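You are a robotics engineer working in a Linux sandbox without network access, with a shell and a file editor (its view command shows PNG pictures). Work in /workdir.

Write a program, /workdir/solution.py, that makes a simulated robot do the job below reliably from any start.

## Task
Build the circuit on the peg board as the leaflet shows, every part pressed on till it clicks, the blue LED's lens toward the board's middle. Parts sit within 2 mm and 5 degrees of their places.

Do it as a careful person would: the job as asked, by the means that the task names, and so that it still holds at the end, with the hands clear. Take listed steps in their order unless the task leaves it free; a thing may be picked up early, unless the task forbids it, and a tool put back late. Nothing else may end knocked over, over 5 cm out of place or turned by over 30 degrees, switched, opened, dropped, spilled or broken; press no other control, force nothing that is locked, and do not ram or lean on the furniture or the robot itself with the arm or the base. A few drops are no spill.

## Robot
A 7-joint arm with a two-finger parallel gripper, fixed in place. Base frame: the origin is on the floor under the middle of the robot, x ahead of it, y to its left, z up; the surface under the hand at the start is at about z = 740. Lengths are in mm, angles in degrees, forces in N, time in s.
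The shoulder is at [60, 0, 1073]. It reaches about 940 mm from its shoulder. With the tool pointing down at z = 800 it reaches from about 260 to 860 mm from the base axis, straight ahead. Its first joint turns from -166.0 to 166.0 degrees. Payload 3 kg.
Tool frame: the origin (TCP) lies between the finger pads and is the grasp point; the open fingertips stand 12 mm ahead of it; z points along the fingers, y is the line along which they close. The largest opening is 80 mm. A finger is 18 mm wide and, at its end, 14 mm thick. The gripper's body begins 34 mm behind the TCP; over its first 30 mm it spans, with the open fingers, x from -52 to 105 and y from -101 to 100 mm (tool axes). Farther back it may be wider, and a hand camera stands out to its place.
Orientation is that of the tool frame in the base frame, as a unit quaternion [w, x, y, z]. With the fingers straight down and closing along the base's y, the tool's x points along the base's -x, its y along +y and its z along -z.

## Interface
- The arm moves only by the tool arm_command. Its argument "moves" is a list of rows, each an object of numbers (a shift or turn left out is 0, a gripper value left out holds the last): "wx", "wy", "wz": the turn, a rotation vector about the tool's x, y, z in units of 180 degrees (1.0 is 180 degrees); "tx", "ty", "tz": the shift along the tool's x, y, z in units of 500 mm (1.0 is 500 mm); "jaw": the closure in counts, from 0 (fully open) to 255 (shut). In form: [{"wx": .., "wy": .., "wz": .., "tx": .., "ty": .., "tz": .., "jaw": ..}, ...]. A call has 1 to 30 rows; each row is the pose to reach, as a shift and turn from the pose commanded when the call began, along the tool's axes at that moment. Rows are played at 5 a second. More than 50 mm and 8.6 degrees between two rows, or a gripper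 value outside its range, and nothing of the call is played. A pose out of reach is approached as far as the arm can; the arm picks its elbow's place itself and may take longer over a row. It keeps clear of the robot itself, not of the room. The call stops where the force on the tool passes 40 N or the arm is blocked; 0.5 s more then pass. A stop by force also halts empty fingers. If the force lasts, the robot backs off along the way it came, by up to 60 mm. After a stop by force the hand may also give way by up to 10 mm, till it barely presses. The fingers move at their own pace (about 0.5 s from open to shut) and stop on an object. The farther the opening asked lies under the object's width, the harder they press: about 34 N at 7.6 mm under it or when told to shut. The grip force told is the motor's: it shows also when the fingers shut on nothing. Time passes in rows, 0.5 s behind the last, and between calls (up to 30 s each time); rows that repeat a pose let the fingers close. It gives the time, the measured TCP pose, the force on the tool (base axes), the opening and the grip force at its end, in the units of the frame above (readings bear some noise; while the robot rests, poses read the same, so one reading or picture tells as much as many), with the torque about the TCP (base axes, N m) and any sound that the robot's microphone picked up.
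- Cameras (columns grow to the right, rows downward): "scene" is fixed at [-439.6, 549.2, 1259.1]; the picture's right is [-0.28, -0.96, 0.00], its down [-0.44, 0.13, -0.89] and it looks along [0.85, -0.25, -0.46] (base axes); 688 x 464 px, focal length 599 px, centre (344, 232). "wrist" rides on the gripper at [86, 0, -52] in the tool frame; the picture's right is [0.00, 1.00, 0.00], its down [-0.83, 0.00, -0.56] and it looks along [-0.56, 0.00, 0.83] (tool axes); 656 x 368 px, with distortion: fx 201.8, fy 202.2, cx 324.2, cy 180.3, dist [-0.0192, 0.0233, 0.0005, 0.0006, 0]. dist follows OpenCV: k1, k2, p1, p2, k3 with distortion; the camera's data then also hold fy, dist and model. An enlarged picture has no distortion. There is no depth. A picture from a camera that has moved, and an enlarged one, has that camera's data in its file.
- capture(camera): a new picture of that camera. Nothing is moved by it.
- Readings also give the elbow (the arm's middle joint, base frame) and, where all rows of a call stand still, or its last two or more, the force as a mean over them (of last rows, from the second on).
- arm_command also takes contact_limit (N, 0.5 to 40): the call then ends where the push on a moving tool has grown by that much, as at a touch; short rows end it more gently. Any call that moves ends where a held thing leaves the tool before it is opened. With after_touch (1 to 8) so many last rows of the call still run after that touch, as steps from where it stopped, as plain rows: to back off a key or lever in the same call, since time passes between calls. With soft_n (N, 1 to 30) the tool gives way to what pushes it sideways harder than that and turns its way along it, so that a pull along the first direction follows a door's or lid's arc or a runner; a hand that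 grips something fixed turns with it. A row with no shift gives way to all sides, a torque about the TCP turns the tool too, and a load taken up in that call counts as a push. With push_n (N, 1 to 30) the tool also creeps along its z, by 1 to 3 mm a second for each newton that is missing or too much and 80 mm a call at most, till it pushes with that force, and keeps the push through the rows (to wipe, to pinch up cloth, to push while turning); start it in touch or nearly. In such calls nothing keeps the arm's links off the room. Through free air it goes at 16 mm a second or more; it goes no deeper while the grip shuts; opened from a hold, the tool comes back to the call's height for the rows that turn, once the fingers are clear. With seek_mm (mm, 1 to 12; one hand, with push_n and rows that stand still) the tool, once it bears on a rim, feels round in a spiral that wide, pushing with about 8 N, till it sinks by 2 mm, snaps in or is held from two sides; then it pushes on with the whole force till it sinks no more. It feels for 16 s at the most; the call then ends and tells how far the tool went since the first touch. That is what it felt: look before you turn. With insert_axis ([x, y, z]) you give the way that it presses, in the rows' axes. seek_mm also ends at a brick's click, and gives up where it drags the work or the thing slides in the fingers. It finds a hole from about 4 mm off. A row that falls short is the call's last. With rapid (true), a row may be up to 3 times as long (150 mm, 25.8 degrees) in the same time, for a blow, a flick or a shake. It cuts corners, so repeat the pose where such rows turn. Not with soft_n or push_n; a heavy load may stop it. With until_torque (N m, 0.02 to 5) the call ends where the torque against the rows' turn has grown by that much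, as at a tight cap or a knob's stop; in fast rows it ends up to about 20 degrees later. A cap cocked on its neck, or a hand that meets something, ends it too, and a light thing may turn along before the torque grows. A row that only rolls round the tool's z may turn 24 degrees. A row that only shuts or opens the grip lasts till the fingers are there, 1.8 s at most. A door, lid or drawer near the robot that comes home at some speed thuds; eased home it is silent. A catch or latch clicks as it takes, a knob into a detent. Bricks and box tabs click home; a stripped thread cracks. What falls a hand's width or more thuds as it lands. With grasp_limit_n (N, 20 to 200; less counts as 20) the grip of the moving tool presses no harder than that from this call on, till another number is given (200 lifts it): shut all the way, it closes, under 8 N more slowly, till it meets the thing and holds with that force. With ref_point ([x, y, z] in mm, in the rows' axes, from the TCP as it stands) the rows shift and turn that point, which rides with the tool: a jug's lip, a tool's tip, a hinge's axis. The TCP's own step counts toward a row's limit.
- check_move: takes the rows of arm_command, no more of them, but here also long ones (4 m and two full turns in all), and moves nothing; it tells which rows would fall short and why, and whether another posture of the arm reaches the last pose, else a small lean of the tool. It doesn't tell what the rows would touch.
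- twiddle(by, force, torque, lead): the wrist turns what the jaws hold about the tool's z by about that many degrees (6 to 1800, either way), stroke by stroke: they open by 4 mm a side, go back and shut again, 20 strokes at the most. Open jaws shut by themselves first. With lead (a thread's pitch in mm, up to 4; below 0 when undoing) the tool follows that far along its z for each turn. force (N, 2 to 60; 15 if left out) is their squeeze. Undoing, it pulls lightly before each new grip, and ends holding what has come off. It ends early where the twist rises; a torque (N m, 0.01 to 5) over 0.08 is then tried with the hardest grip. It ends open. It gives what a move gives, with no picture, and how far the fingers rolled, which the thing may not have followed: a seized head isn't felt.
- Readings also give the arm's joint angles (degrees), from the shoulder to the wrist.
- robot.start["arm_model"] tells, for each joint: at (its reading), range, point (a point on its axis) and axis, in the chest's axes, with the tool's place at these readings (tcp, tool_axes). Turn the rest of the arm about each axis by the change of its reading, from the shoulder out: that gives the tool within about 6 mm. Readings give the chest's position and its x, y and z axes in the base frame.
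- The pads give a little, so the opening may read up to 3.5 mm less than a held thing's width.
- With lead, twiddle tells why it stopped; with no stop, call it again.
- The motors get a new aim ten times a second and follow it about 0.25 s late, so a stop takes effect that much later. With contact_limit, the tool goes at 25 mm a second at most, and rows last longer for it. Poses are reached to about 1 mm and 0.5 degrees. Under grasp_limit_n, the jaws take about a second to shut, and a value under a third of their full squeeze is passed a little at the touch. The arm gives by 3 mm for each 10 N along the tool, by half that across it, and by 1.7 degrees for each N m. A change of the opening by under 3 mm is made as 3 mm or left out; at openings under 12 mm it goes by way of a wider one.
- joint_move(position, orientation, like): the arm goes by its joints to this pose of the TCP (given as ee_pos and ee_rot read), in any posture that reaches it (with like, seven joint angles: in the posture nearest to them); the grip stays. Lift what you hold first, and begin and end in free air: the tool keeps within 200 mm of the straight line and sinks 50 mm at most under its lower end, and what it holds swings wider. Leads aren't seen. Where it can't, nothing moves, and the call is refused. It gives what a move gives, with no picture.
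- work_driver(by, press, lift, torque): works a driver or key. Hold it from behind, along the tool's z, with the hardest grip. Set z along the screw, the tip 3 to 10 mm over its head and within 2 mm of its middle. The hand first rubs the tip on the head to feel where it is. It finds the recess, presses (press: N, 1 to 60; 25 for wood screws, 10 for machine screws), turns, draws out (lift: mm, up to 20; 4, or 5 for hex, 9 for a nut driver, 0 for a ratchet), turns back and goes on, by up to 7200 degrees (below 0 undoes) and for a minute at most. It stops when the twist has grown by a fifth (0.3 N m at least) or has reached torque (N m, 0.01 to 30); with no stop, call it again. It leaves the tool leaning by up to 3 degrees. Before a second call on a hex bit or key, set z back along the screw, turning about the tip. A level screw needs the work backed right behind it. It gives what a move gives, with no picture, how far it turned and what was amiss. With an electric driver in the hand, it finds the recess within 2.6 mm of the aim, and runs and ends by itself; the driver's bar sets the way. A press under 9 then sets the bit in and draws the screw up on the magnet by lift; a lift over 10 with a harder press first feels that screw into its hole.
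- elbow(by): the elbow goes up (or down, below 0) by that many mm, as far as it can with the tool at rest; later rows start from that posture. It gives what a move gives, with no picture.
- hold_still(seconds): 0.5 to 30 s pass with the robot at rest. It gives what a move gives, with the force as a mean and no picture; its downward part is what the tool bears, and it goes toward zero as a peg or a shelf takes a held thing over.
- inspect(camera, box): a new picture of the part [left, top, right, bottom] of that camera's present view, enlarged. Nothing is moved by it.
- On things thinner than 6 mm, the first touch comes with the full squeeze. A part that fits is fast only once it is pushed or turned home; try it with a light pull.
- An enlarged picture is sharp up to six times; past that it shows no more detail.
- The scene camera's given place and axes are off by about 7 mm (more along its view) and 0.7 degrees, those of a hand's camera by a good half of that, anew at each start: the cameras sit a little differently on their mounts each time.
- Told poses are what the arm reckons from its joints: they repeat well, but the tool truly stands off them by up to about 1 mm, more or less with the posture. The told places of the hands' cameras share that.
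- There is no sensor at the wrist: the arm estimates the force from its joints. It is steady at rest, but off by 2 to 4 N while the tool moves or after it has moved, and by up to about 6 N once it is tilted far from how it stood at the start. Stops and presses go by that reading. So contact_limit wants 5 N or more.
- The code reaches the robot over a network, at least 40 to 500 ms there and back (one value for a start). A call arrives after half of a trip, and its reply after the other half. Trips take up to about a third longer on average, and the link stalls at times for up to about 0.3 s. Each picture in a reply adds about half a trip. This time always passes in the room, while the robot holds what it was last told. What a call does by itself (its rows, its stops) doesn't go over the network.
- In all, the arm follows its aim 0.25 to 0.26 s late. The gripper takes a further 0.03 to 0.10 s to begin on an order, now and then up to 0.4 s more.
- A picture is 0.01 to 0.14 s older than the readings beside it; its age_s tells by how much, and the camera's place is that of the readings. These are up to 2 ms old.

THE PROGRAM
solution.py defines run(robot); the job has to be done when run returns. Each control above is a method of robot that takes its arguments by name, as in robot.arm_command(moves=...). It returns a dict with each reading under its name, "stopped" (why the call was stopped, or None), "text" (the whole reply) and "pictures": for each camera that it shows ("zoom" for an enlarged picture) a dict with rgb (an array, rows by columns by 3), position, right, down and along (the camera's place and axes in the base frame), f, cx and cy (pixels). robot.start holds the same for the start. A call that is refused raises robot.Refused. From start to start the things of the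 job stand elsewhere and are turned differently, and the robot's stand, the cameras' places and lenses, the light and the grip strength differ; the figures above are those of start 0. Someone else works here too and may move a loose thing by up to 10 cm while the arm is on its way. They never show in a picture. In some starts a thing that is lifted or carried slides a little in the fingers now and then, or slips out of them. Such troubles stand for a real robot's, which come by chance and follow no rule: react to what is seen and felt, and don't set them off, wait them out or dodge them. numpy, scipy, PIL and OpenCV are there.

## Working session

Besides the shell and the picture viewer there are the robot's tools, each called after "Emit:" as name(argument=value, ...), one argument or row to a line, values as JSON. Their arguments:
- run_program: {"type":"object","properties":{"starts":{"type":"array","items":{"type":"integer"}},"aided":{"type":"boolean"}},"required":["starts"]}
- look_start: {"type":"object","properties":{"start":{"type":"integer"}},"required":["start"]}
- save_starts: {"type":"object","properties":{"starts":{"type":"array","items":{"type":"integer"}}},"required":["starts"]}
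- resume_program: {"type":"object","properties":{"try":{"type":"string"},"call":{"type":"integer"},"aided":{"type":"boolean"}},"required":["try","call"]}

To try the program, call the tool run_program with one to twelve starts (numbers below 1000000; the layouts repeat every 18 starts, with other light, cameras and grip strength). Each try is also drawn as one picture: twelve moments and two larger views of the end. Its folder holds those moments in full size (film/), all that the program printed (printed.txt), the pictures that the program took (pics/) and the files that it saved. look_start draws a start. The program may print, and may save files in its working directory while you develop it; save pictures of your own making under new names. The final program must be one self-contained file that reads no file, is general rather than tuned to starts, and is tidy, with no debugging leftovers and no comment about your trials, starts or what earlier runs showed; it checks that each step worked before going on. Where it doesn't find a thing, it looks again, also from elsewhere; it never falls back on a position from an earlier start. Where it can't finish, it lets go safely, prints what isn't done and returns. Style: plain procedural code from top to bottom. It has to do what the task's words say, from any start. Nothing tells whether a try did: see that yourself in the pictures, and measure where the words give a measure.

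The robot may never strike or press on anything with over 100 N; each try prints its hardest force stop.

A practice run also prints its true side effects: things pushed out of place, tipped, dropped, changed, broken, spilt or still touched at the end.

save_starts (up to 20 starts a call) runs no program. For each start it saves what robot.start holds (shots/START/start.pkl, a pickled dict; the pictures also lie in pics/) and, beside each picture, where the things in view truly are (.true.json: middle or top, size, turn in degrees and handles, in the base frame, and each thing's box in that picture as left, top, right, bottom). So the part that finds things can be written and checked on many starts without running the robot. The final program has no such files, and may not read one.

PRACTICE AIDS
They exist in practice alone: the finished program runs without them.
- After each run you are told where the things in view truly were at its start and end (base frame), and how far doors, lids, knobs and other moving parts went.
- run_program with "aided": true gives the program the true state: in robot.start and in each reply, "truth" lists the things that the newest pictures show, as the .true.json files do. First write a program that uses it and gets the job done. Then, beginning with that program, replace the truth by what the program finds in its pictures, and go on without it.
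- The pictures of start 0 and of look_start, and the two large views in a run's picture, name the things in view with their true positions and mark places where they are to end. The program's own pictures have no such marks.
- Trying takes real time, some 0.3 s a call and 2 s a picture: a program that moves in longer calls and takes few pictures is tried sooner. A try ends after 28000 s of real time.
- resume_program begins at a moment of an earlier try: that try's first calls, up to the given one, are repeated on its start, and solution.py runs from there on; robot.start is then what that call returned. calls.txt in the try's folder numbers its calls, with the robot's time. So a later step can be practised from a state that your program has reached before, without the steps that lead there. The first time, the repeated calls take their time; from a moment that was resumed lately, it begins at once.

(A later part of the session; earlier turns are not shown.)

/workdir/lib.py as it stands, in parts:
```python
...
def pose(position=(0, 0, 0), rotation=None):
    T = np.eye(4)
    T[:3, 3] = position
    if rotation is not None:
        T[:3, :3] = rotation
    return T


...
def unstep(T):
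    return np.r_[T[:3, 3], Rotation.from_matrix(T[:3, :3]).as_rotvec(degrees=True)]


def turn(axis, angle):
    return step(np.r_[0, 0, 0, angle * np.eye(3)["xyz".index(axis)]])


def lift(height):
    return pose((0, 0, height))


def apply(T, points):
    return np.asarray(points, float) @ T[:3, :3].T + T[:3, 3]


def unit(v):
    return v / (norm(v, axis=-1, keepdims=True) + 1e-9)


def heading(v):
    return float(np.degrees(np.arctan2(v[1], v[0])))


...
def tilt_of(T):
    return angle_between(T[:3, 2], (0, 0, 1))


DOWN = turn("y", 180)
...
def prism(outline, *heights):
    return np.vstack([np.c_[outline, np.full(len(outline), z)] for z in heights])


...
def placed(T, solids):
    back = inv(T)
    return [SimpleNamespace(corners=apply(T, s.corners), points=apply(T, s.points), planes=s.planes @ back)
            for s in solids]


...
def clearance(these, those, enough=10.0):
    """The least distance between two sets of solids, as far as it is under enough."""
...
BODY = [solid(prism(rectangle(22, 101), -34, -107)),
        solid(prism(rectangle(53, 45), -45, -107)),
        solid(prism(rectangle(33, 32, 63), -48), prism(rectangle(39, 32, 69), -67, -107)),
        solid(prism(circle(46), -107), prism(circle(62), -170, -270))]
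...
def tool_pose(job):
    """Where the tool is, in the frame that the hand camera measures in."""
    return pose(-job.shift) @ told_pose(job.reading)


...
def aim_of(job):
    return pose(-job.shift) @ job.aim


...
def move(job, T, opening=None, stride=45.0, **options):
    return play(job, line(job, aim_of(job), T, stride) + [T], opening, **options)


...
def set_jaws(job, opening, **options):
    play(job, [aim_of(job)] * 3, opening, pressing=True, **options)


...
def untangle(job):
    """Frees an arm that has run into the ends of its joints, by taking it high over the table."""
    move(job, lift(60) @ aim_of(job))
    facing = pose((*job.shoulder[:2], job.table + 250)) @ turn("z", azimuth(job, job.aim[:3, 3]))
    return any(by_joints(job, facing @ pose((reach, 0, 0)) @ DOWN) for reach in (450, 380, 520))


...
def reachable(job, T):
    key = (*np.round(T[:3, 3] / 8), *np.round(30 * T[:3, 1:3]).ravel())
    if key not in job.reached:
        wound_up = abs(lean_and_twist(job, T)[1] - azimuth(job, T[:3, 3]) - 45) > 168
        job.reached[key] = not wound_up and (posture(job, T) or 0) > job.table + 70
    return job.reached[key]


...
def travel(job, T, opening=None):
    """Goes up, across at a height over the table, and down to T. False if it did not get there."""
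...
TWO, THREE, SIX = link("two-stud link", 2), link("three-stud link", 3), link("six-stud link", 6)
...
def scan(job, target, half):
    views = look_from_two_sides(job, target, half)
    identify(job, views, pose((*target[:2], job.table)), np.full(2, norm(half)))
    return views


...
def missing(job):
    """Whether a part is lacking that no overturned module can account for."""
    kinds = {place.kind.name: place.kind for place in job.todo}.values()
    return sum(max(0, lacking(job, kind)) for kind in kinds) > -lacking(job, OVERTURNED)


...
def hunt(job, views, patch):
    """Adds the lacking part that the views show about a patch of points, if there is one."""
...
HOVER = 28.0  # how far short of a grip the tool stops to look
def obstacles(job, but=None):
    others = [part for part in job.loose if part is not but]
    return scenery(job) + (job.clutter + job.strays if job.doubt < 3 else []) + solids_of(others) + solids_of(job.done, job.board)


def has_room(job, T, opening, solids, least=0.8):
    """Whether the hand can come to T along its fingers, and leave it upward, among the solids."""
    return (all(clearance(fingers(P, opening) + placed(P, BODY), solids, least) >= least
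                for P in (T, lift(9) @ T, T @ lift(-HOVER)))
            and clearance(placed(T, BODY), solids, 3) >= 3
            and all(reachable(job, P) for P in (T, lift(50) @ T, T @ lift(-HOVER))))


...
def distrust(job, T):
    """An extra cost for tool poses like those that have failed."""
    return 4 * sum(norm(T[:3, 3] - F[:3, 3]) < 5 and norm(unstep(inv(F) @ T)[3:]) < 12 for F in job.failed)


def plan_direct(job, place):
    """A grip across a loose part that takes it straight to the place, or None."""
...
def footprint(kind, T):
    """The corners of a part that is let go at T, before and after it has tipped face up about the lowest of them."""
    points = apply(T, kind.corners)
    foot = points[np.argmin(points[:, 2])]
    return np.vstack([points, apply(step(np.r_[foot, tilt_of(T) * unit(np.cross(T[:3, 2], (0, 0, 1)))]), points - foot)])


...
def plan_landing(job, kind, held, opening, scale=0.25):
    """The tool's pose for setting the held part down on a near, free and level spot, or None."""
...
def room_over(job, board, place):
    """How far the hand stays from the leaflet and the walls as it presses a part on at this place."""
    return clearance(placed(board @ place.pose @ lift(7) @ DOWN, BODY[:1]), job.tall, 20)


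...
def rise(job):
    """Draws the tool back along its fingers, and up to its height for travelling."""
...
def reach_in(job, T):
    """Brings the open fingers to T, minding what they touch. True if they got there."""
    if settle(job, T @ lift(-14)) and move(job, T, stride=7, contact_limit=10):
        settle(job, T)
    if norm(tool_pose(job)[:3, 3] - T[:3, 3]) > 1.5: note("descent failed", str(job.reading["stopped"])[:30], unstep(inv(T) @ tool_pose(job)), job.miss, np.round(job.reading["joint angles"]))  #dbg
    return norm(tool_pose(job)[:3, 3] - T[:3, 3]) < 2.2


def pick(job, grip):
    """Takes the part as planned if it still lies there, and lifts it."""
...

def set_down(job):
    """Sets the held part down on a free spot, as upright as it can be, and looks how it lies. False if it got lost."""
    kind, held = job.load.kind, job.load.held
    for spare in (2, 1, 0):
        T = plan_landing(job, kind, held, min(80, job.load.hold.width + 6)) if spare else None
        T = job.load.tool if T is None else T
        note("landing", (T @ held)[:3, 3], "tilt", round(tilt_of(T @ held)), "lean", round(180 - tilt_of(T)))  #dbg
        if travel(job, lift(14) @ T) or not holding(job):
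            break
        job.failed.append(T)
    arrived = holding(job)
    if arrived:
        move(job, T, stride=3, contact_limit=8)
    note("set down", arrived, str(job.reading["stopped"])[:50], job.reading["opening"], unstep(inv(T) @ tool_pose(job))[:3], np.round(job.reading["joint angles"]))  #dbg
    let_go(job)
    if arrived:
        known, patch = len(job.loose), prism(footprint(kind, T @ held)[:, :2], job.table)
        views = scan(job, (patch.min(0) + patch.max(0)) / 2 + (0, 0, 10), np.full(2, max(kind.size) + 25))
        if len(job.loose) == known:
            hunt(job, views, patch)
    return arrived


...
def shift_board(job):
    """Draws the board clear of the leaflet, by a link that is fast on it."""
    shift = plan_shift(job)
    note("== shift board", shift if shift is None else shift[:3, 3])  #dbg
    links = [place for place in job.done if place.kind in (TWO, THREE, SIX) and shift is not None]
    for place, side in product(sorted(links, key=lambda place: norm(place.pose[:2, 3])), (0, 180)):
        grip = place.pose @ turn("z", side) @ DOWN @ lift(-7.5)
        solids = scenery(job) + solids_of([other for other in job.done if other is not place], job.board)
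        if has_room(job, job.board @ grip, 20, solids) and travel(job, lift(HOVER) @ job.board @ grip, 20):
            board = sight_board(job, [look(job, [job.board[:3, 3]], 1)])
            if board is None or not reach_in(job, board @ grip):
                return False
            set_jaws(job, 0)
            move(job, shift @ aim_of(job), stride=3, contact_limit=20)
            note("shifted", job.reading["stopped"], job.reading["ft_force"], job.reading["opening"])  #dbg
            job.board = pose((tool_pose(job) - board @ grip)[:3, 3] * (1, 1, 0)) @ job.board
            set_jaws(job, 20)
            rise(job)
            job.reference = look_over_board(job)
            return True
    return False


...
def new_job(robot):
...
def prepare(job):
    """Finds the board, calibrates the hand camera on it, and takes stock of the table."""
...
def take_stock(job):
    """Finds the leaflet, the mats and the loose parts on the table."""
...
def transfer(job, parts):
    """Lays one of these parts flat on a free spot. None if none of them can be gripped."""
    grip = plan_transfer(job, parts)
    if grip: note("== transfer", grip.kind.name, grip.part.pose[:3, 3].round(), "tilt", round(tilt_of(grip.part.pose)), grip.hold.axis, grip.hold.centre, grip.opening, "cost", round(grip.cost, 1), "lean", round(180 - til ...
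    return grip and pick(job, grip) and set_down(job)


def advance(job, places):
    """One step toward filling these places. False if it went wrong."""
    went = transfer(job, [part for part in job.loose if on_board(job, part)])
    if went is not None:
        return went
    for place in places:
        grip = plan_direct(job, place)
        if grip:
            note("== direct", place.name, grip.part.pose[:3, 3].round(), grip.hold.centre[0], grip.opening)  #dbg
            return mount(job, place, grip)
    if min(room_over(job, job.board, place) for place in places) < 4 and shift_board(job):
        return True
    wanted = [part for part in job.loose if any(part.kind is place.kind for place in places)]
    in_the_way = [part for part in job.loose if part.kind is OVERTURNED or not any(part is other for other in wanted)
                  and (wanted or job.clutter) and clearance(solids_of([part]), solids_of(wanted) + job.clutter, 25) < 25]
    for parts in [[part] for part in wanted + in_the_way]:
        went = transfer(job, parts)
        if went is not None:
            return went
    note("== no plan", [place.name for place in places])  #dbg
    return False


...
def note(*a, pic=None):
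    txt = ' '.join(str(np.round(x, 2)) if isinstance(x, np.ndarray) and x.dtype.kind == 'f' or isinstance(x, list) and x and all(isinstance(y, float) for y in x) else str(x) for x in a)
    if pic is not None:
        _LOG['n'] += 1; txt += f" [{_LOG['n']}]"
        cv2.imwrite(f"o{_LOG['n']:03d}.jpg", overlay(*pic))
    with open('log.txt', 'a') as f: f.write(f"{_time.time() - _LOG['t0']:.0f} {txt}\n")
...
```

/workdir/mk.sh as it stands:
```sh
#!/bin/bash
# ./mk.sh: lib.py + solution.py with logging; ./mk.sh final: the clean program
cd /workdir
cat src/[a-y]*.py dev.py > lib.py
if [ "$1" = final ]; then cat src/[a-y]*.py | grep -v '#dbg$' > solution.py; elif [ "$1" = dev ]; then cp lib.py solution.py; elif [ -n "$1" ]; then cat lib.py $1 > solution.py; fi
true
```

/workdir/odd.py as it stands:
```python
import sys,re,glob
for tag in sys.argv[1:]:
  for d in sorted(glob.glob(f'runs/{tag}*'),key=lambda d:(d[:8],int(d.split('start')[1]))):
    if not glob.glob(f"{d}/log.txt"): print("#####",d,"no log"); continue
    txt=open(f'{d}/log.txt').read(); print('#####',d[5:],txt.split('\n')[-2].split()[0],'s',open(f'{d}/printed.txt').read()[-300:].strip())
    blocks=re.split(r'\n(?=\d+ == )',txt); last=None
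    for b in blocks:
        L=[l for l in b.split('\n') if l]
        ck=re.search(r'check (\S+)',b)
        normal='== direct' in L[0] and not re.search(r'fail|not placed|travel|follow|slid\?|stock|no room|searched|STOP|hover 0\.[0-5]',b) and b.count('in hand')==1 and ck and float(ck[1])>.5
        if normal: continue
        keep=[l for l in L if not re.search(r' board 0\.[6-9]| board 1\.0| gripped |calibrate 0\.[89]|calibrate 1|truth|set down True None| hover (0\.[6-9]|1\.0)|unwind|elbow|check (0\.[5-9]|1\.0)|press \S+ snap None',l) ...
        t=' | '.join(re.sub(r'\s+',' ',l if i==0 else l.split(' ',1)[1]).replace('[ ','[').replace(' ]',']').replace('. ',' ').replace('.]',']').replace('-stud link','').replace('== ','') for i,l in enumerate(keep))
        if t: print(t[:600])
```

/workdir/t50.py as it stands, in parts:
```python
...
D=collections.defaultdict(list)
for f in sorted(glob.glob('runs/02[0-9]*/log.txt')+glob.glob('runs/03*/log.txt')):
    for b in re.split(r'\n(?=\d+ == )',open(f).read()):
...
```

Emit:
run_program(
  starts=[36,40,41,42],
)

```text
start 36: the program ran to its end; ended at 1307 s after 778 calls; force stops 1, the hardest at 40 N; side effects: none; picture: runs/031_start36/film.png
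truly, at the start (base frame, mm): peg board middle [408.0, 313.0, 750.0], turned 54.0 degrees; battery block middle [268.0, 640.0, 757.0], turned -47.0 degrees; six-stud link middle [249.0, 557.0, 751.0], turned -47.0 degrees; six-stud link middle [217.0, 529.0, 751.0], turned -49.0 degrees; three-stud link middle [356.0, 514.0, 751.0], turned -131.0 degrees; three-stud link middle [195.0, 484.0, 751.0], turned 152.0 degrees; three-stud link middle [117.0, 513.0, 751.0], turned -50.0 degrees; two-stud link middle [147.0, 409.0, 751.0], turned -154.0 degrees; two-stud link middle [85.0, 495.0, 751.0], turned 140.0 degrees; two-stud link middle [120.0, 443.0, 751.0], turned 32.0 degrees; two-stud link middle [304.0, 575.0, 751.0], turned -1.0 degrees; slide switch module middle [675.0, 68.0, 751.0], turned -44.0 degrees; fuse module middle [617.0, -61.0, 748.0], turned -13.0 degrees; resistor module middle [565.0, 103.0, 751.0], turned -68.0 degrees; resistor module middle [637.0, 31.0, 751.0], turned -41.0 degrees; resistor module middle [604.0, 198.0, 749.0], turned -46.0 degrees
truly, at the end (base frame, mm): peg board middle [407.0, 313.0, 750.0], turned 54.0 degrees; battery block middle [353.0, 240.0, 768.0], turned 144.0 degrees; six-stud link middle [372.0, 408.0, 762.0], turned -126.0 degrees; six-stud link middle [507.0, 309.0, 762.0], turned -126.0 degrees; three-stud link middle [481.0, 415.0, 762.0], turned 143.0 degrees; three-stud link middle [415.0, 324.0, 762.0], turned 144.0 degrees; three-stud link middle [448.0, 370.0, 762.0], turned -36.0 degrees; two-stud link middle [331.0, 281.0, 770.0], turned 144.0 degrees; two-stud link middle [309.0, 298.0, 762.0], turned 144.0 degrees; two-stud link middle [399.0, 232.0, 770.0], turned -36.0 degrees; two-stud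 link middle [422.0, 215.0, 762.0], turned -36.0 degrees; slide switch module middle [314.0, 329.0, 770.0], turned -126.0 degrees; fuse module middle [450.0, 230.0, 770.0], turned 54.0 degrees; resistor module middle [403.0, 403.0, 770.0], turned -36.0 degrees; resistor module middle [370.0, 357.0, 770.0], turned -36.0 degrees; resistor module middle [526.0, 382.0, 770.0], turned -36.0 degrees
The circuit is built.

start 40: the program ran to its end; ended at 1213 s after 722 calls; force stops 0; side effects: none; picture: runs/031_start40/film.png
truly, at the start (base frame, mm): peg board middle [409.0, 456.0, 750.0], turned -48.0 degrees; battery block middle [288.0, 700.0, 757.0], turned 85.0 degrees; six-stud link middle [204.0, 663.0, 751.0], turned -43.0 degrees; six-stud link middle [173.0, 633.0, 751.0], turned -45.0 degrees; three-stud link middle [106.0, 639.0, 751.0], turned -47.0 degrees; three-stud link middle [179.0, 566.0, 751.0], turned -49.0 degrees; three-stud link middle [76.0, 609.0, 751.0], turned -46.0 degrees; two-stud link middle [148.0, 537.0, 751.0], turned -46.0 degrees; two-stud link middle [47.0, 577.0, 751.0], turned -49.0 degrees; two-stud link middle [117.0, 506.0, 751.0], turned -49.0 degrees; two-stud link middle [249.0, 559.0, 751.0], turned -136.0 degrees; slide switch module middle [639.0, 174.0, 751.0], turned -44.0 degrees; fuse module middle [576.0, 58.0, 749.0], turned 154.0 degrees; resistor module middle [440.0, 187.0, 749.0], turned -156.0 degrees; resistor module middle [602.0, 137.0, 751.0], turned -41.0 degrees; resistor module middle [691.0, 307.0, 749.0], turned 49.0 degrees
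truly, at the end (base frame, mm): peg board middle [409.0, 456.0, 750.0], turned -48.0 degrees; battery block middle [349.0, 523.0, 768.0], turned 41.0 degrees; six-stud link middle [509.0, 469.0, 762.0], turned -48.0 degrees; six-stud link middle [383.0, 358.0, 762.0], turned -48.0 degrees; three-stud link middle [456.0, 403.0, 762.0], turned 42.0 degrees; three-stud link middle [418.0, 445.0, 762.0], turned -138.0 degrees; three-stud link middle [493.0, 361.0, 762.0], turned 42.0 degrees; two-stud link middle [331.0, 480.0, 770.0], turned 41.0 degrees; two-stud link middle [310.0, 461.0, 762.0], turned -138.0 degrees; two-stud link middle [394.0, 536.0, 770.0], turned -139.0 degrees; two-stud link middle [415.0, 554.0, 762.0], turned -138.0 degrees; slide switch module middle [444.0, 543.0, 770.0], turned -48.0 degrees; fuse module middle [318.0, 431.0, 770.0], turned 132.0 degrees; resistor module middle [497.0, 440.0, 770.0], turned -138.0 degrees; resistor module middle [460.0, 482.0, 770.0], turned 41.0 degrees; resistor module middle [451.0, 324.0, 770.0], turned 42.0 degrees
The circuit is built.

start 41: the program ran to its end; ended at 882 s after 685 calls; force stops 0; side effects: none; picture: runs/031_start41/film.png
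truly, at the start (base frame, mm): peg board middle [438.0, 295.0, 750.0], turned 39.0 degrees; battery block middle [264.0, 685.0, 757.0], turned 59.0 degrees; six-stud link middle [231.0, 572.0, 751.0], turned -50.0 degrees; six-stud link middle [196.0, 546.0, 751.0], turned -52.0 degrees; three-stud link middle [131.0, 561.0, 751.0], turned -54.0 degrees; three-stud link middle [307.0, 423.0, 745.0], turned -30.0 degrees; three-stud link middle [97.0, 535.0, 751.0], turned -53.0 degrees; two-stud link middle [193.0, 473.0, 751.0], turned -141.0 degrees; two-stud link middle [83.0, 485.0, 751.0], turned -172.0 degrees; two-stud link middle [353.0, 529.0, 751.0], turned 44.0 degrees; two-stud link middle [286.0, 563.0, 751.0], turned -82.0 degrees; slide switch module middle [646.0, 94.0, 751.0], turned -33.0 degrees; fuse module middle [628.0, -23.0, 751.0], turned -38.0 degrees; resistor module middle [507.0, 37.0, 749.0], turned 98.0 degrees; resistor module middle [659.0, 21.0, 751.0], turned -32.0 degrees; resistor module middle [632.0, 170.0, 751.0], turned -32.0 degrees
truly, at the end (base frame, mm): peg board middle [437.0, 295.0, 750.0], turned 39.0 degrees; battery block middle [367.0, 238.0, 768.0], turned 129.0 degrees; six-stud link middle [534.0, 265.0, 762.0], turned 39.0 degrees; six-stud link middle [428.0, 396.0, 762.0], turned -141.0 degrees; three-stud link middle [448.0, 304.0, 762.0], turned -51.0 degrees; three-stud link middle [535.0, 374.0, 762.0], turned -51.0 degrees; three-stud link middle [492.0, 339.0, 762.0], turned -51.0 degrees; two-stud link middle [409.0, 219.0, 770.0], turned 129.0 degrees; two-stud link middle [427.0, 197.0, 762.0], turned 129.0 degrees; two-stud link middle [357.0, 284.0, 770.0], turned 129.0 degrees; two-stud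 link middle [339.0, 306.0, 762.0], turned -51.0 degrees; slide switch module middle [352.0, 334.0, 770.0], turned 39.0 degrees; fuse module middle [458.0, 204.0, 770.0], turned 39.0 degrees; resistor module middle [571.0, 331.0, 770.0], turned 129.0 degrees; resistor module middle [457.0, 383.0, 770.0], turned -51.0 degrees; resistor module middle [413.0, 348.0, 770.0], turned -51.0 degrees
The circuit is built.

start 42: the program ran to its end; ended at 1058 s after 787 calls; force stops 0; side effects: none; picture: runs/031_start42/film.png
truly, at the start (base frame, mm): peg board middle [417.0, 444.0, 750.0], turned -45.0 degrees; battery block middle [241.0, 724.0, 757.0], turned 51.0 degrees; six-stud link middle [204.0, 663.0, 751.0], turned -43.0 degrees; six-stud link middle [173.0, 633.0, 751.0], turned -45.0 degrees; three-stud link middle [106.0, 639.0, 751.0], turned -47.0 degrees; three-stud link middle [64.0, 586.0, 751.0], turned 71.0 degrees; three-stud link middle [319.0, 669.0, 751.0], turned -90.0 degrees; two-stud link middle [157.0, 482.0, 751.0], turned -131.0 degrees; two-stud link middle [183.0, 442.0, 745.0], turned -27.0 degrees; two-stud link middle [172.0, 573.0, 751.0], turned -179.0 degrees; two-stud link middle [297.0, 591.0, 746.0], turned 49.0 degrees; slide switch module middle [654.0, 157.0, 751.0], turned -29.0 degrees; fuse module middle [582.0, 72.0, 749.0], turned -38.0 degrees; resistor module middle [456.0, 200.0, 749.0], turned -47.0 degrees; resistor module middle [599.0, 141.0, 751.0], turned -43.0 degrees; resistor module middle [602.0, 293.0, 751.0], turned -43.0 degrees
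truly, at the end (base frame, mm): peg board middle [417.0, 444.0, 750.0], turned -45.0 degrees; battery block middle [354.0, 508.0, 768.0], turned 45.0 degrees; six-stud link middle [397.0, 345.0, 762.0], turned -45.0 degrees; six-stud link middle [517.0, 463.0, 762.0], turned -45.0 degrees; three-stud link middle [506.0, 354.0, 762.0], turned -135.0 degrees; three-stud link middle [427.0, 434.0, 762.0], turned 45.0 degrees; three-stud link middle [467.0, 394.0, 762.0], turned -135.0 degrees; two-stud link middle [418.0, 543.0, 762.0], turned -135.0 degrees; two-stud link middle [398.0, 523.0, 770.0], turned 45.0 degrees; two-stud link middle [318.0, 444.0, 762.0], turned -135.0 degrees; two-stud link middle [338.0, 464.0, 770.0], turned 45.0 degrees; slide switch module middle [448.0, 533.0, 770.0], turned -45.0 degrees; fuse module middle [328.0, 414.0, 770.0], turned -45.0 degrees; resistor module middle [466.0, 315.0, 770.0], turned -135.0 degrees; resistor module middle [467.0, 473.0, 770.0], turned 45.0 degrees; resistor module middle [507.0, 433.0, 770.0], turned 45.0 degrees
The circuit is built.
```

```bash
cd /workdir && sed -i 's/|unwind|elbow|/|unwind|elbow|by joints \\[.*None|/' odd.py && python odd.py 031 && sed -i "s#glob.glob('runs/02\[0-9\]\*/log.txt')+glob.glob('runs/03\*/log.txt')#[f for t in sys.argv[1:] for f in glob.glob(f'runs/{t}*/log.txt')]#" t50.py && python t50.py 031 | head -12
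```

```text
##### 031_start36 1735 s The circuit is built.
186 stock 20 of 20 clutter 0 grounds 3 lacking {}
195 direct battery T2-R2 [253 626 753] 0.0 67.8 |  in hand 1.0 [1.57 -0.37 -0.82] [-0.04 -0.11 -0.03] | press 2.3 None [-1.7 -1.3 9.8] 0.7 | STOP stopped in row 11: the force on the tool passed its limit at 40 N (the [366.38 256.48 779.57] [1.63 0.66 -12.57] [-0.1 -1.7 7.7] 13 snap | press 10.3 snap stopped in row 11: the force o [-0.1 -1.7 7.7] 2.2
586 direct three R9-T9 [356 514 753] 0.0 22.0 |  in hand 0.98 [-0.36 -0.36 -1.11] [-1.79 -0.37 0.11] | press 10.3 None [-4.7 -3.7 23.1] 0.1 | press 14.3 None [-3.6 -4.9 29.1] -0.5 |  in hand 0.98 [0.59 -0.17 -0.44] [-1.13 0.13 -0.01] | press 10.3 None [-5.1 -2.7 22.8] -0.1 | press 14.4 None [-5.7 -2.5 29] -0.8 |  in hand 0.99 [0.37 -0.12 -0.29] [-1.23 0.13 -0.06] | press 10.3 None [-1 -2.7 21.4] 0.6 | press 15.1 None [-0.2 -1.3 29.5] 0.1 | not placed 12.2 None [480 416 821] | landing [296.67 557.09 753.91] tilt 0 lean 0 | set down True stopped in row 6: the force on the tool changed by 12.2 [0
1188 transfer fuse [618 -61 750] tilt 1 [0 1 0] [0 0 -2.1] 31.2 cost 3.8 lean 1 | landing [578.32 100.3 753.6] tilt 0 lean 0
1291 transfer lamp [653 244 759] tilt 105 [1 0 0] [0 0 12] 20.8 cost 12.4 lean 27 | landing [578.38 99.87 754.71] tilt 18 lean 60 | set down True stopped in row 6: the force on the tool changed by 11.0 [3.53 -0.1 -2.92] [48 44 -22 114 -47 61 -33]
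1413 transfer motor [777 168 757] tilt 107 [1 0 0] [0 0 12] 28.8 cost 29.3 lean 0 | landing [572.81 99.42 763] tilt 107 lean 0
1467 transfer motor [569 99 758] tilt 93 [1 0 0] [0 0 17] 28.8 cost 8.2 lean 27 | landing [578.54 100.02 754.05] tilt 6 lean 61 | route 0 50 0 0
##### 031_start40 1561 s The circuit is built.
210 stock 20 of 20 clutter 0 grounds 3 lacking {}
1021 transfer resistor [691 306 751] tilt 5 [0 1 0] [-6 0 -2.1] 31.2 cost 3.3 lean 1 | landing [624.66 289.44 753.85] tilt 0 lean 5
1123 transfer motor [769 223 758] tilt 92 [1 0 0] [0 0 17] 28.8 cost 28.1 lean 11 | landing [626.7 297.82 763.42] tilt 92 lean 11
1171 transfer lamp [643 382 755] tilt 117 [1 0 0] [0 0 12] 20.8 cost 31.8 lean 0 | landing [585.73 128.34 760.67] tilt 117 lean 0 | set down True stopped in row 6: the force on the tool changed by 11.2 [-0.76 0.32 -0.39] [24 34 -8 124 11 23 -68]
1212 transfer motor [624 295 758] tilt 90 [1 0 0] [0 0 17] 28.8 cost 7.1 lean 50 | landing [624.66 289.44 754.27] tilt 0 lean 40
1321 transfer lamp [584 127 758] tilt 100 [1 0 0] [0 0 12] 20.8 cost 10.9 lean 50 | landing [587.83 136.49 754.64] tilt 12 lean 38 | set down True stopped in row 6: the force on the tool changed by 11.2 [-1.38 0.26 -1.96] [-2 32 12 126 76 30 -139]
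##### 031_start41 1165 s The circuit is built.
185 stock 20 of 20 clutter 0 grounds 3 lacking {}
890 transfer motor [727 188 759] tilt 93 [1 0 0] [0 0 17] 28.8 cost 7.7 lean 27 | landing [647.66 53.49 754.35] tilt 6 lean 60 | route 0 50 0 0 | set down True stopped in row 6: the force on the tool changed by 19.2 [1.33 0.17 -0.58] [32 41 -16 116 -86 47 -28]
983 transfer LED [812 140 751] tilt 6 [0 1 0] [-6 0 -2.1] 31.2 cost 2.7 lean 0 | landing [650.2 51.31 753.86] tilt 0 lean 6
##### 031_start42 1451 s The circuit is built.
202 stock 20 of 20 clutter 0 grounds 3 lacking {}
387 direct six V4-V9 [203 663 755] 0.0 22.0 | hover 0.07 [8.95 -0.97 -0.16] [1] | hover 0.01 [0 0 0] [2] | not placed None None [203 663 790] | search 73 ref 70 | searched board [] strays 0 | stock 16 of 16 clutter 0 grounds 3 lacking {}
862 direct resistor T9-V9 [456 199 753] 0.0 31.2 | STOP stopped in row 3: the held thing left the tool; the commanded pose is [467.34 313.46 789.84] [-0.09 -1.24 -0.42] [-0.5 0.3 -0.4] 3 snap | lowering failed stopped in row 3: the held thing left th [-0.09 -1.24 -0.42 -0.04 -0.02 0.12] | not placed 0.0 None [467 313 822] | search 147 ref 143 | hunt 149 resistor [466.14 314.62 774.01] share 0.8 [(138, 0), (40, 37), (37, 43), (49, 164)] [3] | searched board [('resistor', [466.0, 315.0, 774.0], 0)] strays 0
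903 transfer resistor [466 315 774] tilt 0 [0 1 0] [0 0 -2.1] 31.2 cost 0.6 lean 0 | landing [371.38 233.62 748.51] tilt 0 lean 0
1023 transfer motor [733 260 758] tilt 94 [1 0 0] [0 0 17] 28.8 cost 11.9 lean 10 | landing [584.31 266.54 756.81] tilt 23 lean 60 | route 0 50 0 0
1069 direct motor P9-R9 [583 271 756] 0.0 31.2 |  slid? 0.59 1.0 |  in hand 1.0 [-1.25 -0.15 2.73] [0.06 -3.43 0.03]
1121 transfer lamp [693 308 759] tilt 97 [1 0 0] [0 0 12] 20.8 cost 10.5 lean 27 | landing [593.87 280.73 755.33] tilt 12 lean 59 | route 0 50 0 0
1214 transfer two [297 590 749] tilt 33 [1 0 0] [0 0 -2.1] 51.2 cost 5.0 lean 0 | landing [225.09 638.84 754.51] tilt 0 lean 33
1313 direct capacitor R5-R7 [676 214 754] 0.0 31.2 |  in hand 1.0 [2.29 0 0.2] [-0.15 0.6 0] | travel None [463.13 438.3 821.12] for [465.17 434.99 822.66] from [465.63 434.1 791.32] [-3.78 -0.89 1.56 -0.19 -0.24 -0.29] [45 30 2 117 -1 33 -88] |  in hand 1.0 [0.29 -0 -0.19] [-0.22 0.27 0]
two-stud 16 16 
 mean [ 6.75  0.19 -0.11 -0.77 -0.12 -0.2  -0.17  0.17  0.14] 
 sd   [0.24 0.52 0.26 0.19 1.9  0.12 0.51 0.28 0.54]  sum x 0.02 0.37 sum z -0.62 0.54
six-stud 8 8 
 mean [ 6.82  0.03 -0.08 -0.48 -0.25 -0.    0.02 -0.05 -0.6 ] 
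 sd   [0.42 0.27 0.15 0.42 0.68 0.12 0.18 0.11 0.2 ]  sum x 0.05 0.34 sum z -1.07 0.42
three-stud 13 12 
 mean [ 6.74  0.14 -0.11 -0.53 -0.16 -0.03 -0.11  0.05 -0.07] 
 sd   [0.39 0.37 0.17 0.22 0.37 0.19 0.31 0.21 0.32]  sum x 0.03 0.24 sum z -0.61 0.45
switch 4 4 
 mean [ 6.75  0.61 -0.1  -0.3  -0.18  0.17 -0.23 -0.11 -0.02] 
 sd   [0.32 0.33 0.07 0.83 2.65 0.16 0.32 0.18 0.41]  sum x 0.38 0.12 sum z -0.32 1.18
```

```bash
cd /workdir && awk '$1>=586 && $1<=800' runs/031_start36/log.txt | cut -c1-150
```

```text
586 board 0.95 [ 0.23 -0.01  0.07 -0.04  0.09 -0.01]
586   check 1.0 [ 0.24  0.06 -0.91  0.02] three-stud link R7-T7
586 == direct three-stud link R9-T9 [356. 514. 753.] 0.0 22.0
591 elbow [  30.   34.   30.  116.  -28.   36. -150.] [  38.   32.   21.  117.  -20.   34. -156.]
593 hover 0.91 [-0.21  0.09  0.07]
604 gripped 12.2 34.6 [ 0.02 -0.    6.7 ]
613 board 0.89 [0.27 0.41 0.08 0.04 0.1  0.06]
618 board 0.82 [ 0.02 -0.02  0.22  0.04  0.14 -0.01]
620   in hand 0.98 [-0.36 -0.36 -1.11] [-1.79 -0.37  0.11]
633 press 10.3  None [-4.7 -3.7 23.1] 0.1
637 press 14.3  None [-3.6 -4.9 29.1] -0.5
644 board 0.89 [ 0.14 -0.23  0.17  0.03  0.12 -0.01]
648 board 0.84 [ 0.02  0.4   0.05  0.04  0.12 -0.02]
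649   in hand 0.98 [ 0.59 -0.17 -0.44] [-1.13  0.13 -0.01]
664 press 10.3  None [-5.1 -2.7 22.8] -0.1
668 press 14.4  None [-5.7 -2.5 29. ] -0.8
676 board 0.91 [-0.2  -0.21  0.19  0.04  0.13 -0.03]
680 board 0.83 [ 0.4  -0.01  0.15  0.06  0.12  0.  ]
681   in hand 0.99 [ 0.37 -0.12 -0.29] [-1.23  0.13 -0.06]
695 press 10.3  None [-1.  -2.7 21.4] 0.6
698 press 15.1  None [-0.2 -1.3 29.5] 0.1
704 not placed 12.2 None [480. 416. 821.]
704 landing [296.67 557.09 753.91] tilt 0 lean 0
713 set down True stopped in row 6: the force on the tool changed by 12.2 [ 0.44 -0.79 -0.4 ] [ 62.  39.   5. 112.  -6.  28. -72.]
726 == direct three-stud link R9-T9 [297. 558. 754.] 0.0 22.0
731 hover 0.87 [ 0.46 -0.19  0.04]
741 gripped 12.0 35.7 [-0.25 -0.    7.5 ]
747 board 0.9 [-0.32  0.49  0.    0.04  0.1   0.24]
751 board 0.83 [ 0.1   0.16  0.17  0.02  0.15 -0.02]
753   in hand 0.99 [-0.09 -0.35 -0.63] [-0.45 -0.02  0.03]
765 press 10.3 snap None [-2.4 -3.1 21.7] 0.4
767   truth [0.14 0.12 0.09]
774 board 0.94 [-0.32 -0.43  0.01 -0.01  0.07 -0.04]
776 board 0.94 [-0.01  0.27  0.15 -0.03  0.1  -0.02]
776   check 1.0 [-0.09  0.06 -0.41 -0.29] three-stud link R9-T9
776 == direct two-stud link Q2-R2 [147. 410. 754.] 0.0 22.0
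781 hover 0.92 [0.31 0.44 0.04]
789 gripped 12.5 34.8 [-0.18 -0.    6.61]
796 board 0.88 [ 0.02  0.21 -0.39 -0.04  0.1   0.06]
800 board 0.86 [ 0.11  0.29 -0.46 -0.03  0.14  0.03]
```

```bash
cd /workdir && cat > exp19.py <<'E'


_advance = advance
_state = dict(stage=0)
def advance(job, places):
    global plan_shift
    n = len(job.done)
    if _state['stage'] == 0 and n == 3:
        _state['stage'] = 1
        note("== EXP planned shift", plan_shift(job) is not None and plan_shift(job)[:3, 3], [round(room_over(job, job.board, p)) for p in job.todo])
        plan_shift = lambda job: pose(-24 * job.plan[:3, 1])
        return shift_board(job)
    if _state['stage'] == 1 and n == 5:
        _state['stage'] = 2
        plan_shift = lambda job: pose(24 * job.plan[:3, 1])
        board, reference = job.board.copy(), job.reference
        ok = shift_board(job)
        job.board, job.reference = board, reference
        note("== EXP hidden shift", ok)
        return True
    if _state['stage'] == 2 and n == 7:
        _state['stage'] = 3
        note("== EXP untangle", untangle(job))
        return True
    if n == 9:
        job.todo = []
        return True
    return _advance(job, places)
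E
./mk.sh exp19.py && python -c "import solution"
```

```text
(no output)
```

Emit:
run_program(
  starts=[43,44],
)

```text
start 43: the program ran to its end; ended at 573 s after 386 calls; force stops 0; side effects: none; picture: runs/032_start43/film.png
truly, at the start (base frame, mm): peg board middle [501.0, 446.0, 750.0], turned -46.0 degrees; battery block middle [279.0, 755.0, 757.0], turned -132.0 degrees; six-stud link middle [270.0, 659.0, 751.0], turned -41.0 degrees; six-stud link middle [241.0, 628.0, 751.0], turned -43.0 degrees; three-stud link middle [216.0, 601.0, 751.0], turned -29.0 degrees; three-stud link middle [254.0, 457.0, 748.0], turned 139.0 degrees; three-stud link middle [144.0, 600.0, 751.0], turned -44.0 degrees; two-stud link middle [255.0, 531.0, 751.0], turned -65.0 degrees; two-stud link middle [169.0, 542.0, 751.0], turned -140.0 degrees; two-stud link middle [326.0, 552.0, 749.0], turned -172.0 degrees; two-stud link middle [360.0, 674.0, 751.0], turned -39.0 degrees; slide switch module middle [745.0, 150.0, 749.0], turned -71.0 degrees; fuse module middle [569.0, 134.0, 749.0], turned -98.0 degrees; resistor module middle [529.0, 184.0, 749.0], turned 56.0 degrees; resistor module middle [672.0, 136.0, 751.0], turned -41.0 degrees; resistor module middle [671.0, 288.0, 751.0], turned -42.0 degrees
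truly, at the end (base frame, mm): peg board middle [491.0, 434.0, 750.0], turned -43.0 degrees; battery block middle [425.0, 496.0, 768.0], turned 47.0 degrees; six-stud link middle [474.0, 335.0, 762.0], turned -43.0 degrees; six-stud link middle [589.0, 457.0, 762.0], turned -43.0 degrees; three-stud link middle [501.0, 425.0, 762.0], turned 47.0 degrees; three-stud link middle [542.0, 386.0, 762.0], turned -133.0 degrees; three-stud link middle [583.0, 348.0, 762.0], turned -133.0 degrees; two-stud link middle [392.0, 431.0, 762.0], turned -133.0 degrees; two-stud link middle [487.0, 533.0, 762.0], turned -133.0 degrees; two-stud link middle [326.0, 552.0, 749.0], turned -172.0 degrees; two-stud link middle [468.0, 513.0, 770.0], turned 47.0 degrees; slide switch module middle [745.0, 150.0, 749.0], turned -71.0 degrees; fuse module middle [569.0, 134.0, 749.0], turned -98.0 degrees; resistor module middle [529.0, 184.0, 749.0], turned 56.0 degrees; resistor module middle [672.0, 136.0, 751.0], turned -41.0 degrees; resistor module middle [671.0, 288.0, 751.0], turned -42.0 degrees
The circuit is built.

start 44: the program ran to its end; ended at 551 s after 403 calls; force stops 0; side effects: none; picture: runs/032_start44/film.png
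truly, at the start (base frame, mm): peg board middle [418.0, 440.0, 750.0], turned -42.0 degrees; battery block middle [225.0, 791.0, 757.0], turned 9.0 degrees; six-stud link middle [207.0, 680.0, 751.0], turned -45.0 degrees; six-stud link middle [175.0, 651.0, 751.0], turned -48.0 degrees; three-stud link middle [109.0, 661.0, 751.0], turned -50.0 degrees; three-stud link middle [154.0, 593.0, 751.0], turned 39.0 degrees; three-stud link middle [77.0, 632.0, 751.0], turned -49.0 degrees; two-stud link middle [172.0, 527.0, 751.0], turned 147.0 degrees; two-stud link middle [46.0, 602.0, 751.0], turned -51.0 degrees; two-stud link middle [113.0, 528.0, 751.0], turned -51.0 degrees; two-stud link middle [269.0, 691.0, 751.0], turned -143.0 degrees; slide switch module middle [654.0, 155.0, 751.0], turned -33.0 degrees; fuse module middle [561.0, 62.0, 749.0], turned 171.0 degrees; resistor module middle [490.0, 138.0, 749.0], turned 41.0 degrees; resistor module middle [600.0, 132.0, 751.0], turned -43.0 degrees; resistor module middle [604.0, 284.0, 751.0], turned -44.0 degrees
truly, at the end (base frame, mm): peg board middle [409.0, 426.0, 750.0], turned -39.0 degrees; battery block middle [339.0, 483.0, 768.0], turned 51.0 degrees; six-stud link middle [400.0, 325.0, 762.0], turned -39.0 degrees; six-stud link middle [505.0, 456.0, 762.0], turned -39.0 degrees; three-stud link middle [463.0, 382.0, 762.0], turned -129.0 degrees; three-stud link middle [420.0, 417.0, 762.0], turned 51.0 degrees; three-stud link middle [507.0, 346.0, 762.0], turned -129.0 degrees; two-stud link middle [381.0, 502.0, 770.0], turned -129.0 degrees; two-stud link middle [310.0, 415.0, 762.0], turned -129.0 degrees; two-stud link middle [399.0, 524.0, 762.0], turned -129.0 degrees; two-stud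 link middle [269.0, 691.0, 751.0], turned -143.0 degrees; slide switch module middle [654.0, 155.0, 751.0], turned -33.0 degrees; fuse module middle [561.0, 62.0, 749.0], turned 171.0 degrees; resistor module middle [490.0, 138.0, 749.0], turned 41.0 degrees; resistor module middle [600.0, 132.0, 751.0], turned -43.0 degrees; resistor module middle [604.0, 284.0, 751.0], turned -44.0 degrees
The circuit is built.
```

```bash
cd /workdir; for s in 43 44; do grep -A14 -E "EXP|shift" runs/032_start$s/log.txt | grep -vE "hover|gripped|truth|in hand" | cut -c1-200 | head -60; done
```

```text
423 == EXP planned shift [-5.63 -5.68  0.  ] [20, 20, 20, 20, 20, 20, 20, 20, 20, 20, 20, 20, 20, 20, 20, 20, 20]
423 == shift board [-16.9  -17.04  -0.  ]
428 board 0.88 [-0.21  0.36 -0.06  0.06 -0.05  0.03]
440 shifted None [4.2 9.  0.3] 12.2
448 board 0.14 [ 2.15 -0.67  0.16 -0.01 -0.   -0.32] [1]
451 board 0.12 [ 1.03 -0.59  0.05 -0.02  0.02 -0.34] [2]
461 follow board [ 3.2   3.72  0.01  0.06 -0.03  2.97]
464 board 0.95 [-0.04  0.23  0.13  0.05 -0.02  0.04]
468 board 0.96 [ 0.09 -0.29  0.03  0.02 -0.02 -0.01]
468 == direct six-stud link P4-P9 [242. 627. 754.] 0.0 22.0
493 board 0.85 [ 0.49 -0.07  0.2  -0.05  0.05  0.02]
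497 board 0.78 [-0.27 -0.    0.05 -0.09  0.03 -0.03]
507 press 10.3  None [-2.7 -1.6 20.4] 0.3
511 press 15.6 snap None [-3.8 -2.8 27.9] -0.5
--
579 == shift board [16.9  17.04  0.  ]
583 board 0.85 [-0.06  0.26 -0.29 -0.04  0.01  0.04]
600 shifted stopped in row 4: the force on the tool changed by as much as was asked; the commanded pose now lies on the row's line, as far along as the tool got [ 0.5  3.4 -1.3] 12.2
607 board 0.94 [-1.16 -0.83  0.05  0.01 -0.06 -0.5 ]
611 board 0.96 [-0.03 -0.06  0.15  0.02 -0.03 -0.  ]
611 == EXP hidden shift True
611 == direct three-stud link R5-T5 [217. 600. 754.] 0.0 22.0
634 board 0.87 [-0.57  1.97  0.06  0.05 -0.01 -0.44]
638 board 0.82 [-0.15 -0.02 -0.27  0.07 -0.04 -0.05]
652 press 10.3  None [-1.3  0.1 20. ] 0.6
656 press 15.8 snap None [-4.7 -3.8 30.8] -0.3
666 board 0.91 [-0.09  0.31  0.02  0.02 -0.06  0.05]
670 board 0.95 [ 0.36 -0.24  0.09  0.03 -0.04 -0.02]
670   check 1.0 [-0.3  -0.2  -0.74  0.4 ] three-stud link R5-T5
670 == direct three-stud link R7-T7 [255. 456. 752.] 0.0 22.0
--
735 == EXP untangle True
735 == direct three-stud link R9-T9 [145. 600. 755.] 0.0 22.0
762 board 0.91 [-0.12 -0.48  0.01  0.02  0.01  0.02]
766 board 0.81 [ 0.14  0.07 -0.09  0.02  0.02 -0.01]
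776 press 10.3 snap None [-4.3 -1.3 19.6] -0.3
787 board 0.91 [-0.29  0.47  0.03  0.04 -0.02 -0.01]
790 board 0.94 [ 0.45 -0.13 -0.21  0.02 -0.03 -0.02]
790   check 1.0 [ 0.32  0.03 -0.94  0.42] three-stud link R9-T9
790 == direct two-stud link Q2-R2 [360. 673. 755.] 0.0 22.0
386 == EXP planned shift [-5.03 -6.22  0.  ] [20, 20, 20, 20, 20, 20, 20, 13, 20, 20, 20, 20, 20, 20, 20, 20, 20]
386 == shift board [-15.1  -18.66  -0.  ]
389 board 0.95 [ 0.03  0.25 -0.03 -0.08 -0.03  0.02]
398 shifted None [6.1 9.5 1.3] 12.0
406 board 0.24 [ 2.38 -0.19  0.36 -0.   -0.    0.76] [1]
409 board 0.17 [ 0.46  0.03  0.    0.   -0.03  0.56] [2]
418 follow board [ 2.73  2.95 -0.   -0.11 -0.07  2.93]
421 board 0.99 [ 0.34 -0.01  0.05 -0.06 -0.05 -0.02]
424 board 0.98 [-0.19  0.38 -0.06 -0.02 -0.04  0.01]
424 == direct six-stud link V4-V9 [205. 681. 753.] 0.0 22.0
449 board 0.94 [ 0.31 -0.11  0.23  0.08  0.01 -0.01]
453 board 0.88 [-0.11 -0.02  0.48  0.15 -0.03 -0.01]
468 press 10.3 snap None [-2.5 -0.8 23.3] -1.1
479 board 0.98 [-0.02 -0.1  -0.11 -0.06 -0.04  0.04]
--
535 == shift board [15.1  18.66  0.  ]
539 board 0.87 [-0.03  0.46 -0.3   0.04 -0.09 -0.01]
551 shifted stopped in row 4: the force on the tool changed by as much as was asked; the commanded pose now lies on the row's line, as far along as the tool got [3.6 1.2 0.5] 12.0
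557 board 0.99 [-0.11 -0.85 -0.11 -0.04 -0.07  0.06]
560 board 0.99 [-0.04  0.23 -0.28 -0.02 -0.06  0.01]
560 == EXP hidden shift True
560 == direct three-stud link R7-T7 [107. 661. 754.] 0.0 22.0
584 board 0.91 [ 0.1   1.57 -0.02  0.   -0.05  0.04]
588 board 0.92 [-0.07  0.09 -0.35  0.05 -0.07 -0.01]
604 press 10.3 snap None [ 0.4 -1.4 21.5] -0.1
613 board 0.95 [ 0.15 -0.7  -0.17 -0.03 -0.09  0.01]
615 board 0.98 [-0.4   0.25 -0.23 -0.02 -0.06  0.01]
615   check 1.0 [-0.36  0.04  0.34  0.28] three-stud link R7-T7
615 == direct three-stud link R9-T9 [ 75. 632. 754.] 0.0 22.0
--
674 == EXP untangle True
674 == transfer battery [227. 772. 753.] tilt 1 [1. 0. 0.] [ 0. 29.  5.] 67.8 cost 1.3 lean 10
682 elbow [  60.   68.   32.   56.  -30.   53. -191.] [  64.   66.   24.   57.  -22.   52. -194.]
698 landing [-42.64 700.32 747.46] tilt 0 lean 11
707 set down True None 58.9 [ 0.32 -0.61 -0.1 ] [  81.   56.   20.   86.  -30.   31. -164.]
722 == direct battery T2-R2 [-43. 700. 747.] 0.0 67.8
747 board 0.96 [-0.13 -0.15 -0.14  0.09 -0.01 -0.01]
751 board 0.94 [ 0.18  0.2  -0.1   0.1   0.02  0.01]
766 press 2.3  None [ 1.  -0.8  6.9] 1.1
781 press 10.3 snap None [ 0.3 -1.4 20.5] -0.2
```

```bash
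cd /workdir && cat exp18.py && cat exp17.py | head -60
```

```text
# six-stud links are turned on their backs and righted again
def run(robot):
    job = new_job(robot)
    prepare(job)
    flip = lift(-2.2) @ turn('x', 180) @ lift(2.2)
    for n in range(4):
        parts = [p for p in job.loose if p.kind is SIX and tilt_of(p.pose) < 20]
        if not parts: break
        part = parts[0]; part.pose = part.pose @ flip
        global sight_part
        keep, sight_part = sight_part, lambda job, part: part.pose
        note('OVERTURN', transfer(job, [part])); sight_part = keep
        if missing(job): take_stock(job)
        for _ in range(4):
            parts = [p for p in job.loose if p.kind is SIX and tilt_of(p.pose) > 20]
            note('STATE', [(p.pose[:3, 3].round().tolist(), round(tilt_of(p.pose))) for p in job.loose if p.kind is SIX])
            if not parts: break
            transfer(job, parts)
            if missing(job): take_stock(job)


# links and a few modules are thrown about, then the usual build
def run(robot):
    job = new_job(robot)
    prepare(job)
    rng = np.random.default_rng(7 + int(abs(robot.start['pictures']['scene']['position'][0]) * 1000))
    thrown = 0
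    for part in sorted(job.loose, key=lambda p: rng.random() + (p.kind not in (TWO, THREE, SIX, LAMP, MOTOR))):
        if part.kind is BATTERY or tilt_of(part.pose) > 8 or thrown >= 4 or not any(part is p for p in job.loose): continue
        ends = [h for h in part.kind.holds if h.axis[0] and h.width > 30] or [h for h in part.kind.holds if h.cost == 0]
        h = ends[0]; grip = None
        for side, lean in product((0, 180), (38, 30, -27) if h.axis[0] else (0,)):
            T = pose(apply(part.pose, h.centre)) @ turn('z', heading(part.pose[:3, :3] @ h.axis) - 90 + side) @ DOWN @ turn('y', lean) @ lift(-12 if h.axis[0] else -9)
            opening = opening_for(job, part, h, T, obstacles(job, part))
            if opening: grip = SimpleNamespace(part=part, kind=part.kind, hold=h, tool=T, opening=opening); break
        if not grip: continue
        if not pick(job, grip): take_stock(job); continue
        spot = plan_landing(job, part.kind, grip.held, 80)
        for twist in sorted(range(0, 360, 20), key=lambda a: rng.random()):
            T = pose((*spot[:2, 3], job.table + rng.uniform(55, 70))) @ turn('z', twist) @ DOWN
            T = T @ (turn('y', -np.sign(lean) * rng.uniform(40, 60)) if h.axis[0] else lift(-25) @ turn('x', 45))
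            if reachable(job, T) and clearance(placed(T, BODY), obstacles(job)) > 5: break
        else:
            set_down(job); continue
        travel(job, T); set_jaws(job, 80); job.load = None; rise(job); thrown += 1
        note('THROWN', part.kind.name, T[:3, 3].round(), round(tilt_of(T @ grip.held)))
        take_stock(job)
    note('LOOSE', [(p.kind.name, round(tilt_of(p.pose))) for p in job.loose if tilt_of(p.pose) > 30])
    build(job)
    note('TODO', [p.name for p in job.todo])
```

```bash
cd /workdir && python - <<'E'
def sub(f,a,b):
    s=open(f'src/{f}.py').read(); assert s.count(a)==1,(f,a,s.count(a)); open(f'src/{f}.py','w').write(s.replace(a,b))
sub('k_act','''def set_down(job):''','''def look_again(job, kind, T):
    """Finds how a part that was left at T has come to lie."""
    known, patch = len(job.loose), prism(footprint(kind, T)[:, :2], job.table)
    views = scan(job, (patch.min(0) + patch.max(0)) / 2 + (0, 0, 10), np.full(2, max(kind.size) + 25))
    if len(job.loose) == known:
        hunt(job, views, patch)


def set_down(job):''')
sub('k_act','''        known, patch = len(job.loose), prism(footprint(kind, T @ held)[:, :2], job.table)
        views = scan(job, (patch.min(0) + patch.max(0)) / 2 + (0, 0, 10), np.full(2, max(kind.size) + 25))
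        if len(job.loose) == known:
            hunt(job, views, patch)
    return arrived
''','''        look_again(job, kind, T @ held)
    return arrived


def topple(job, part):
    """Brushes a long link that lies on its side over onto its sockets. False if that is no option."""
    if part.kind is not SIX or not 35 < tilt_of(part.pose) < 125 or job.doubt > 3:
        return False
    facing, solids = unit(part.pose[:3, 2] * (1, 1, 0)), obstacles(job, part)
    for x, side in product((0, 28, -28), (90, -90)):
        T = pose(apply(part.pose, (x, 0, 0)) + (0, 0, 14)) @ turn("z", heading(facing) + side) @ DOWN
        start, end = pose(23 * facing) @ T, pose(5 * facing) @ T
        if has_room(job, start, 0, solids) and has_room(job, end, 0, solids) and not distrust(job, start):
            note("== topple", part.pose[:3, 3].round(), round(tilt_of(part.pose)), x)  #dbg
            job.loose = [other for other in job.loose if other is not part]
            job.failed.append(start)
            if travel(job, start @ lift(-HOVER), 0) and reach_in(job, start):
                move(job, end, stride=3, contact_limit=8)
            note("brushed", str(job.reading["stopped"])[:40], unstep(inv(end) @ tool_pose(job))[:3])  #dbg
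            rise(job)
            look_again(job, part.kind, part.pose)
            return True
    return False
''')
sub('k_act','move(job, shift @ aim_of(job), stride=3, contact_limit=20)','move(job, shift @ aim_of(job), stride=3, contact_limit=30)')
sub('y_job','''    for parts in [[part] for part in wanted + in_the_way]:
        went = transfer(job, parts)
''','''    for part in wanted + in_the_way:
        went = topple(job, part) or transfer(job, [part])
''')
E
cat > exp20.py <<'E'


# six-stud links are let fall on their sides and righted again
def run(robot):
    job = new_job(robot)
    prepare(job)
    rng = np.random.default_rng(7 + int(abs(robot.start['pictures']['scene']['position'][0]) * 1000))
    places = [p for p in job.todo if p.kind is SIX]
    for n in range(4):
        parts = [p for p in job.loose if p.kind is SIX and tilt_of(p.pose) < 20]
        if not parts: break
        grip = plan_direct(job, places[0])
        if not (grip and pick(job, grip)): take_stock(job); continue
        spot = plan_landing(job, SIX, grip.held, 80)
        roll = rng.uniform(50, 72) * rng.choice((1, -1))
        for twist, up in product((0, 180), (0, 15, 30)):
            T = pose((*spot[:2, 3], job.table + 66 + up + 1.3 * (abs(roll) - 50))) @ pose(rotation=spot[:3, :3]) @ turn('z', twist) @ turn('x', roll)
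            if reachable(job, T) and clearance(placed(T, BODY), obstacles(job)) > 5: break
        else:
            set_down(job); continue
        travel(job, T); set_jaws(job, 80); job.load = None; move(job, lift(80) @ aim_of(job))
        note('THROWN', T[:3, 3].round(), round(tilt_of(T @ grip.held)))
        take_stock(job)
        for _ in range(5):
            parts = [p for p in job.loose if p.kind is SIX and tilt_of(p.pose) > 20]
            note('STATE', [(p.pose[:3, 3].round().tolist(), round(tilt_of(p.pose))) for p in job.loose if p.kind is SIX])
            if not parts: break
            topple(job, parts[0]) or transfer(job, parts)
            if missing(job): take_stock(job)
E
./mk.sh exp20.py && python -c "import solution"
```

```text
(no output)
```

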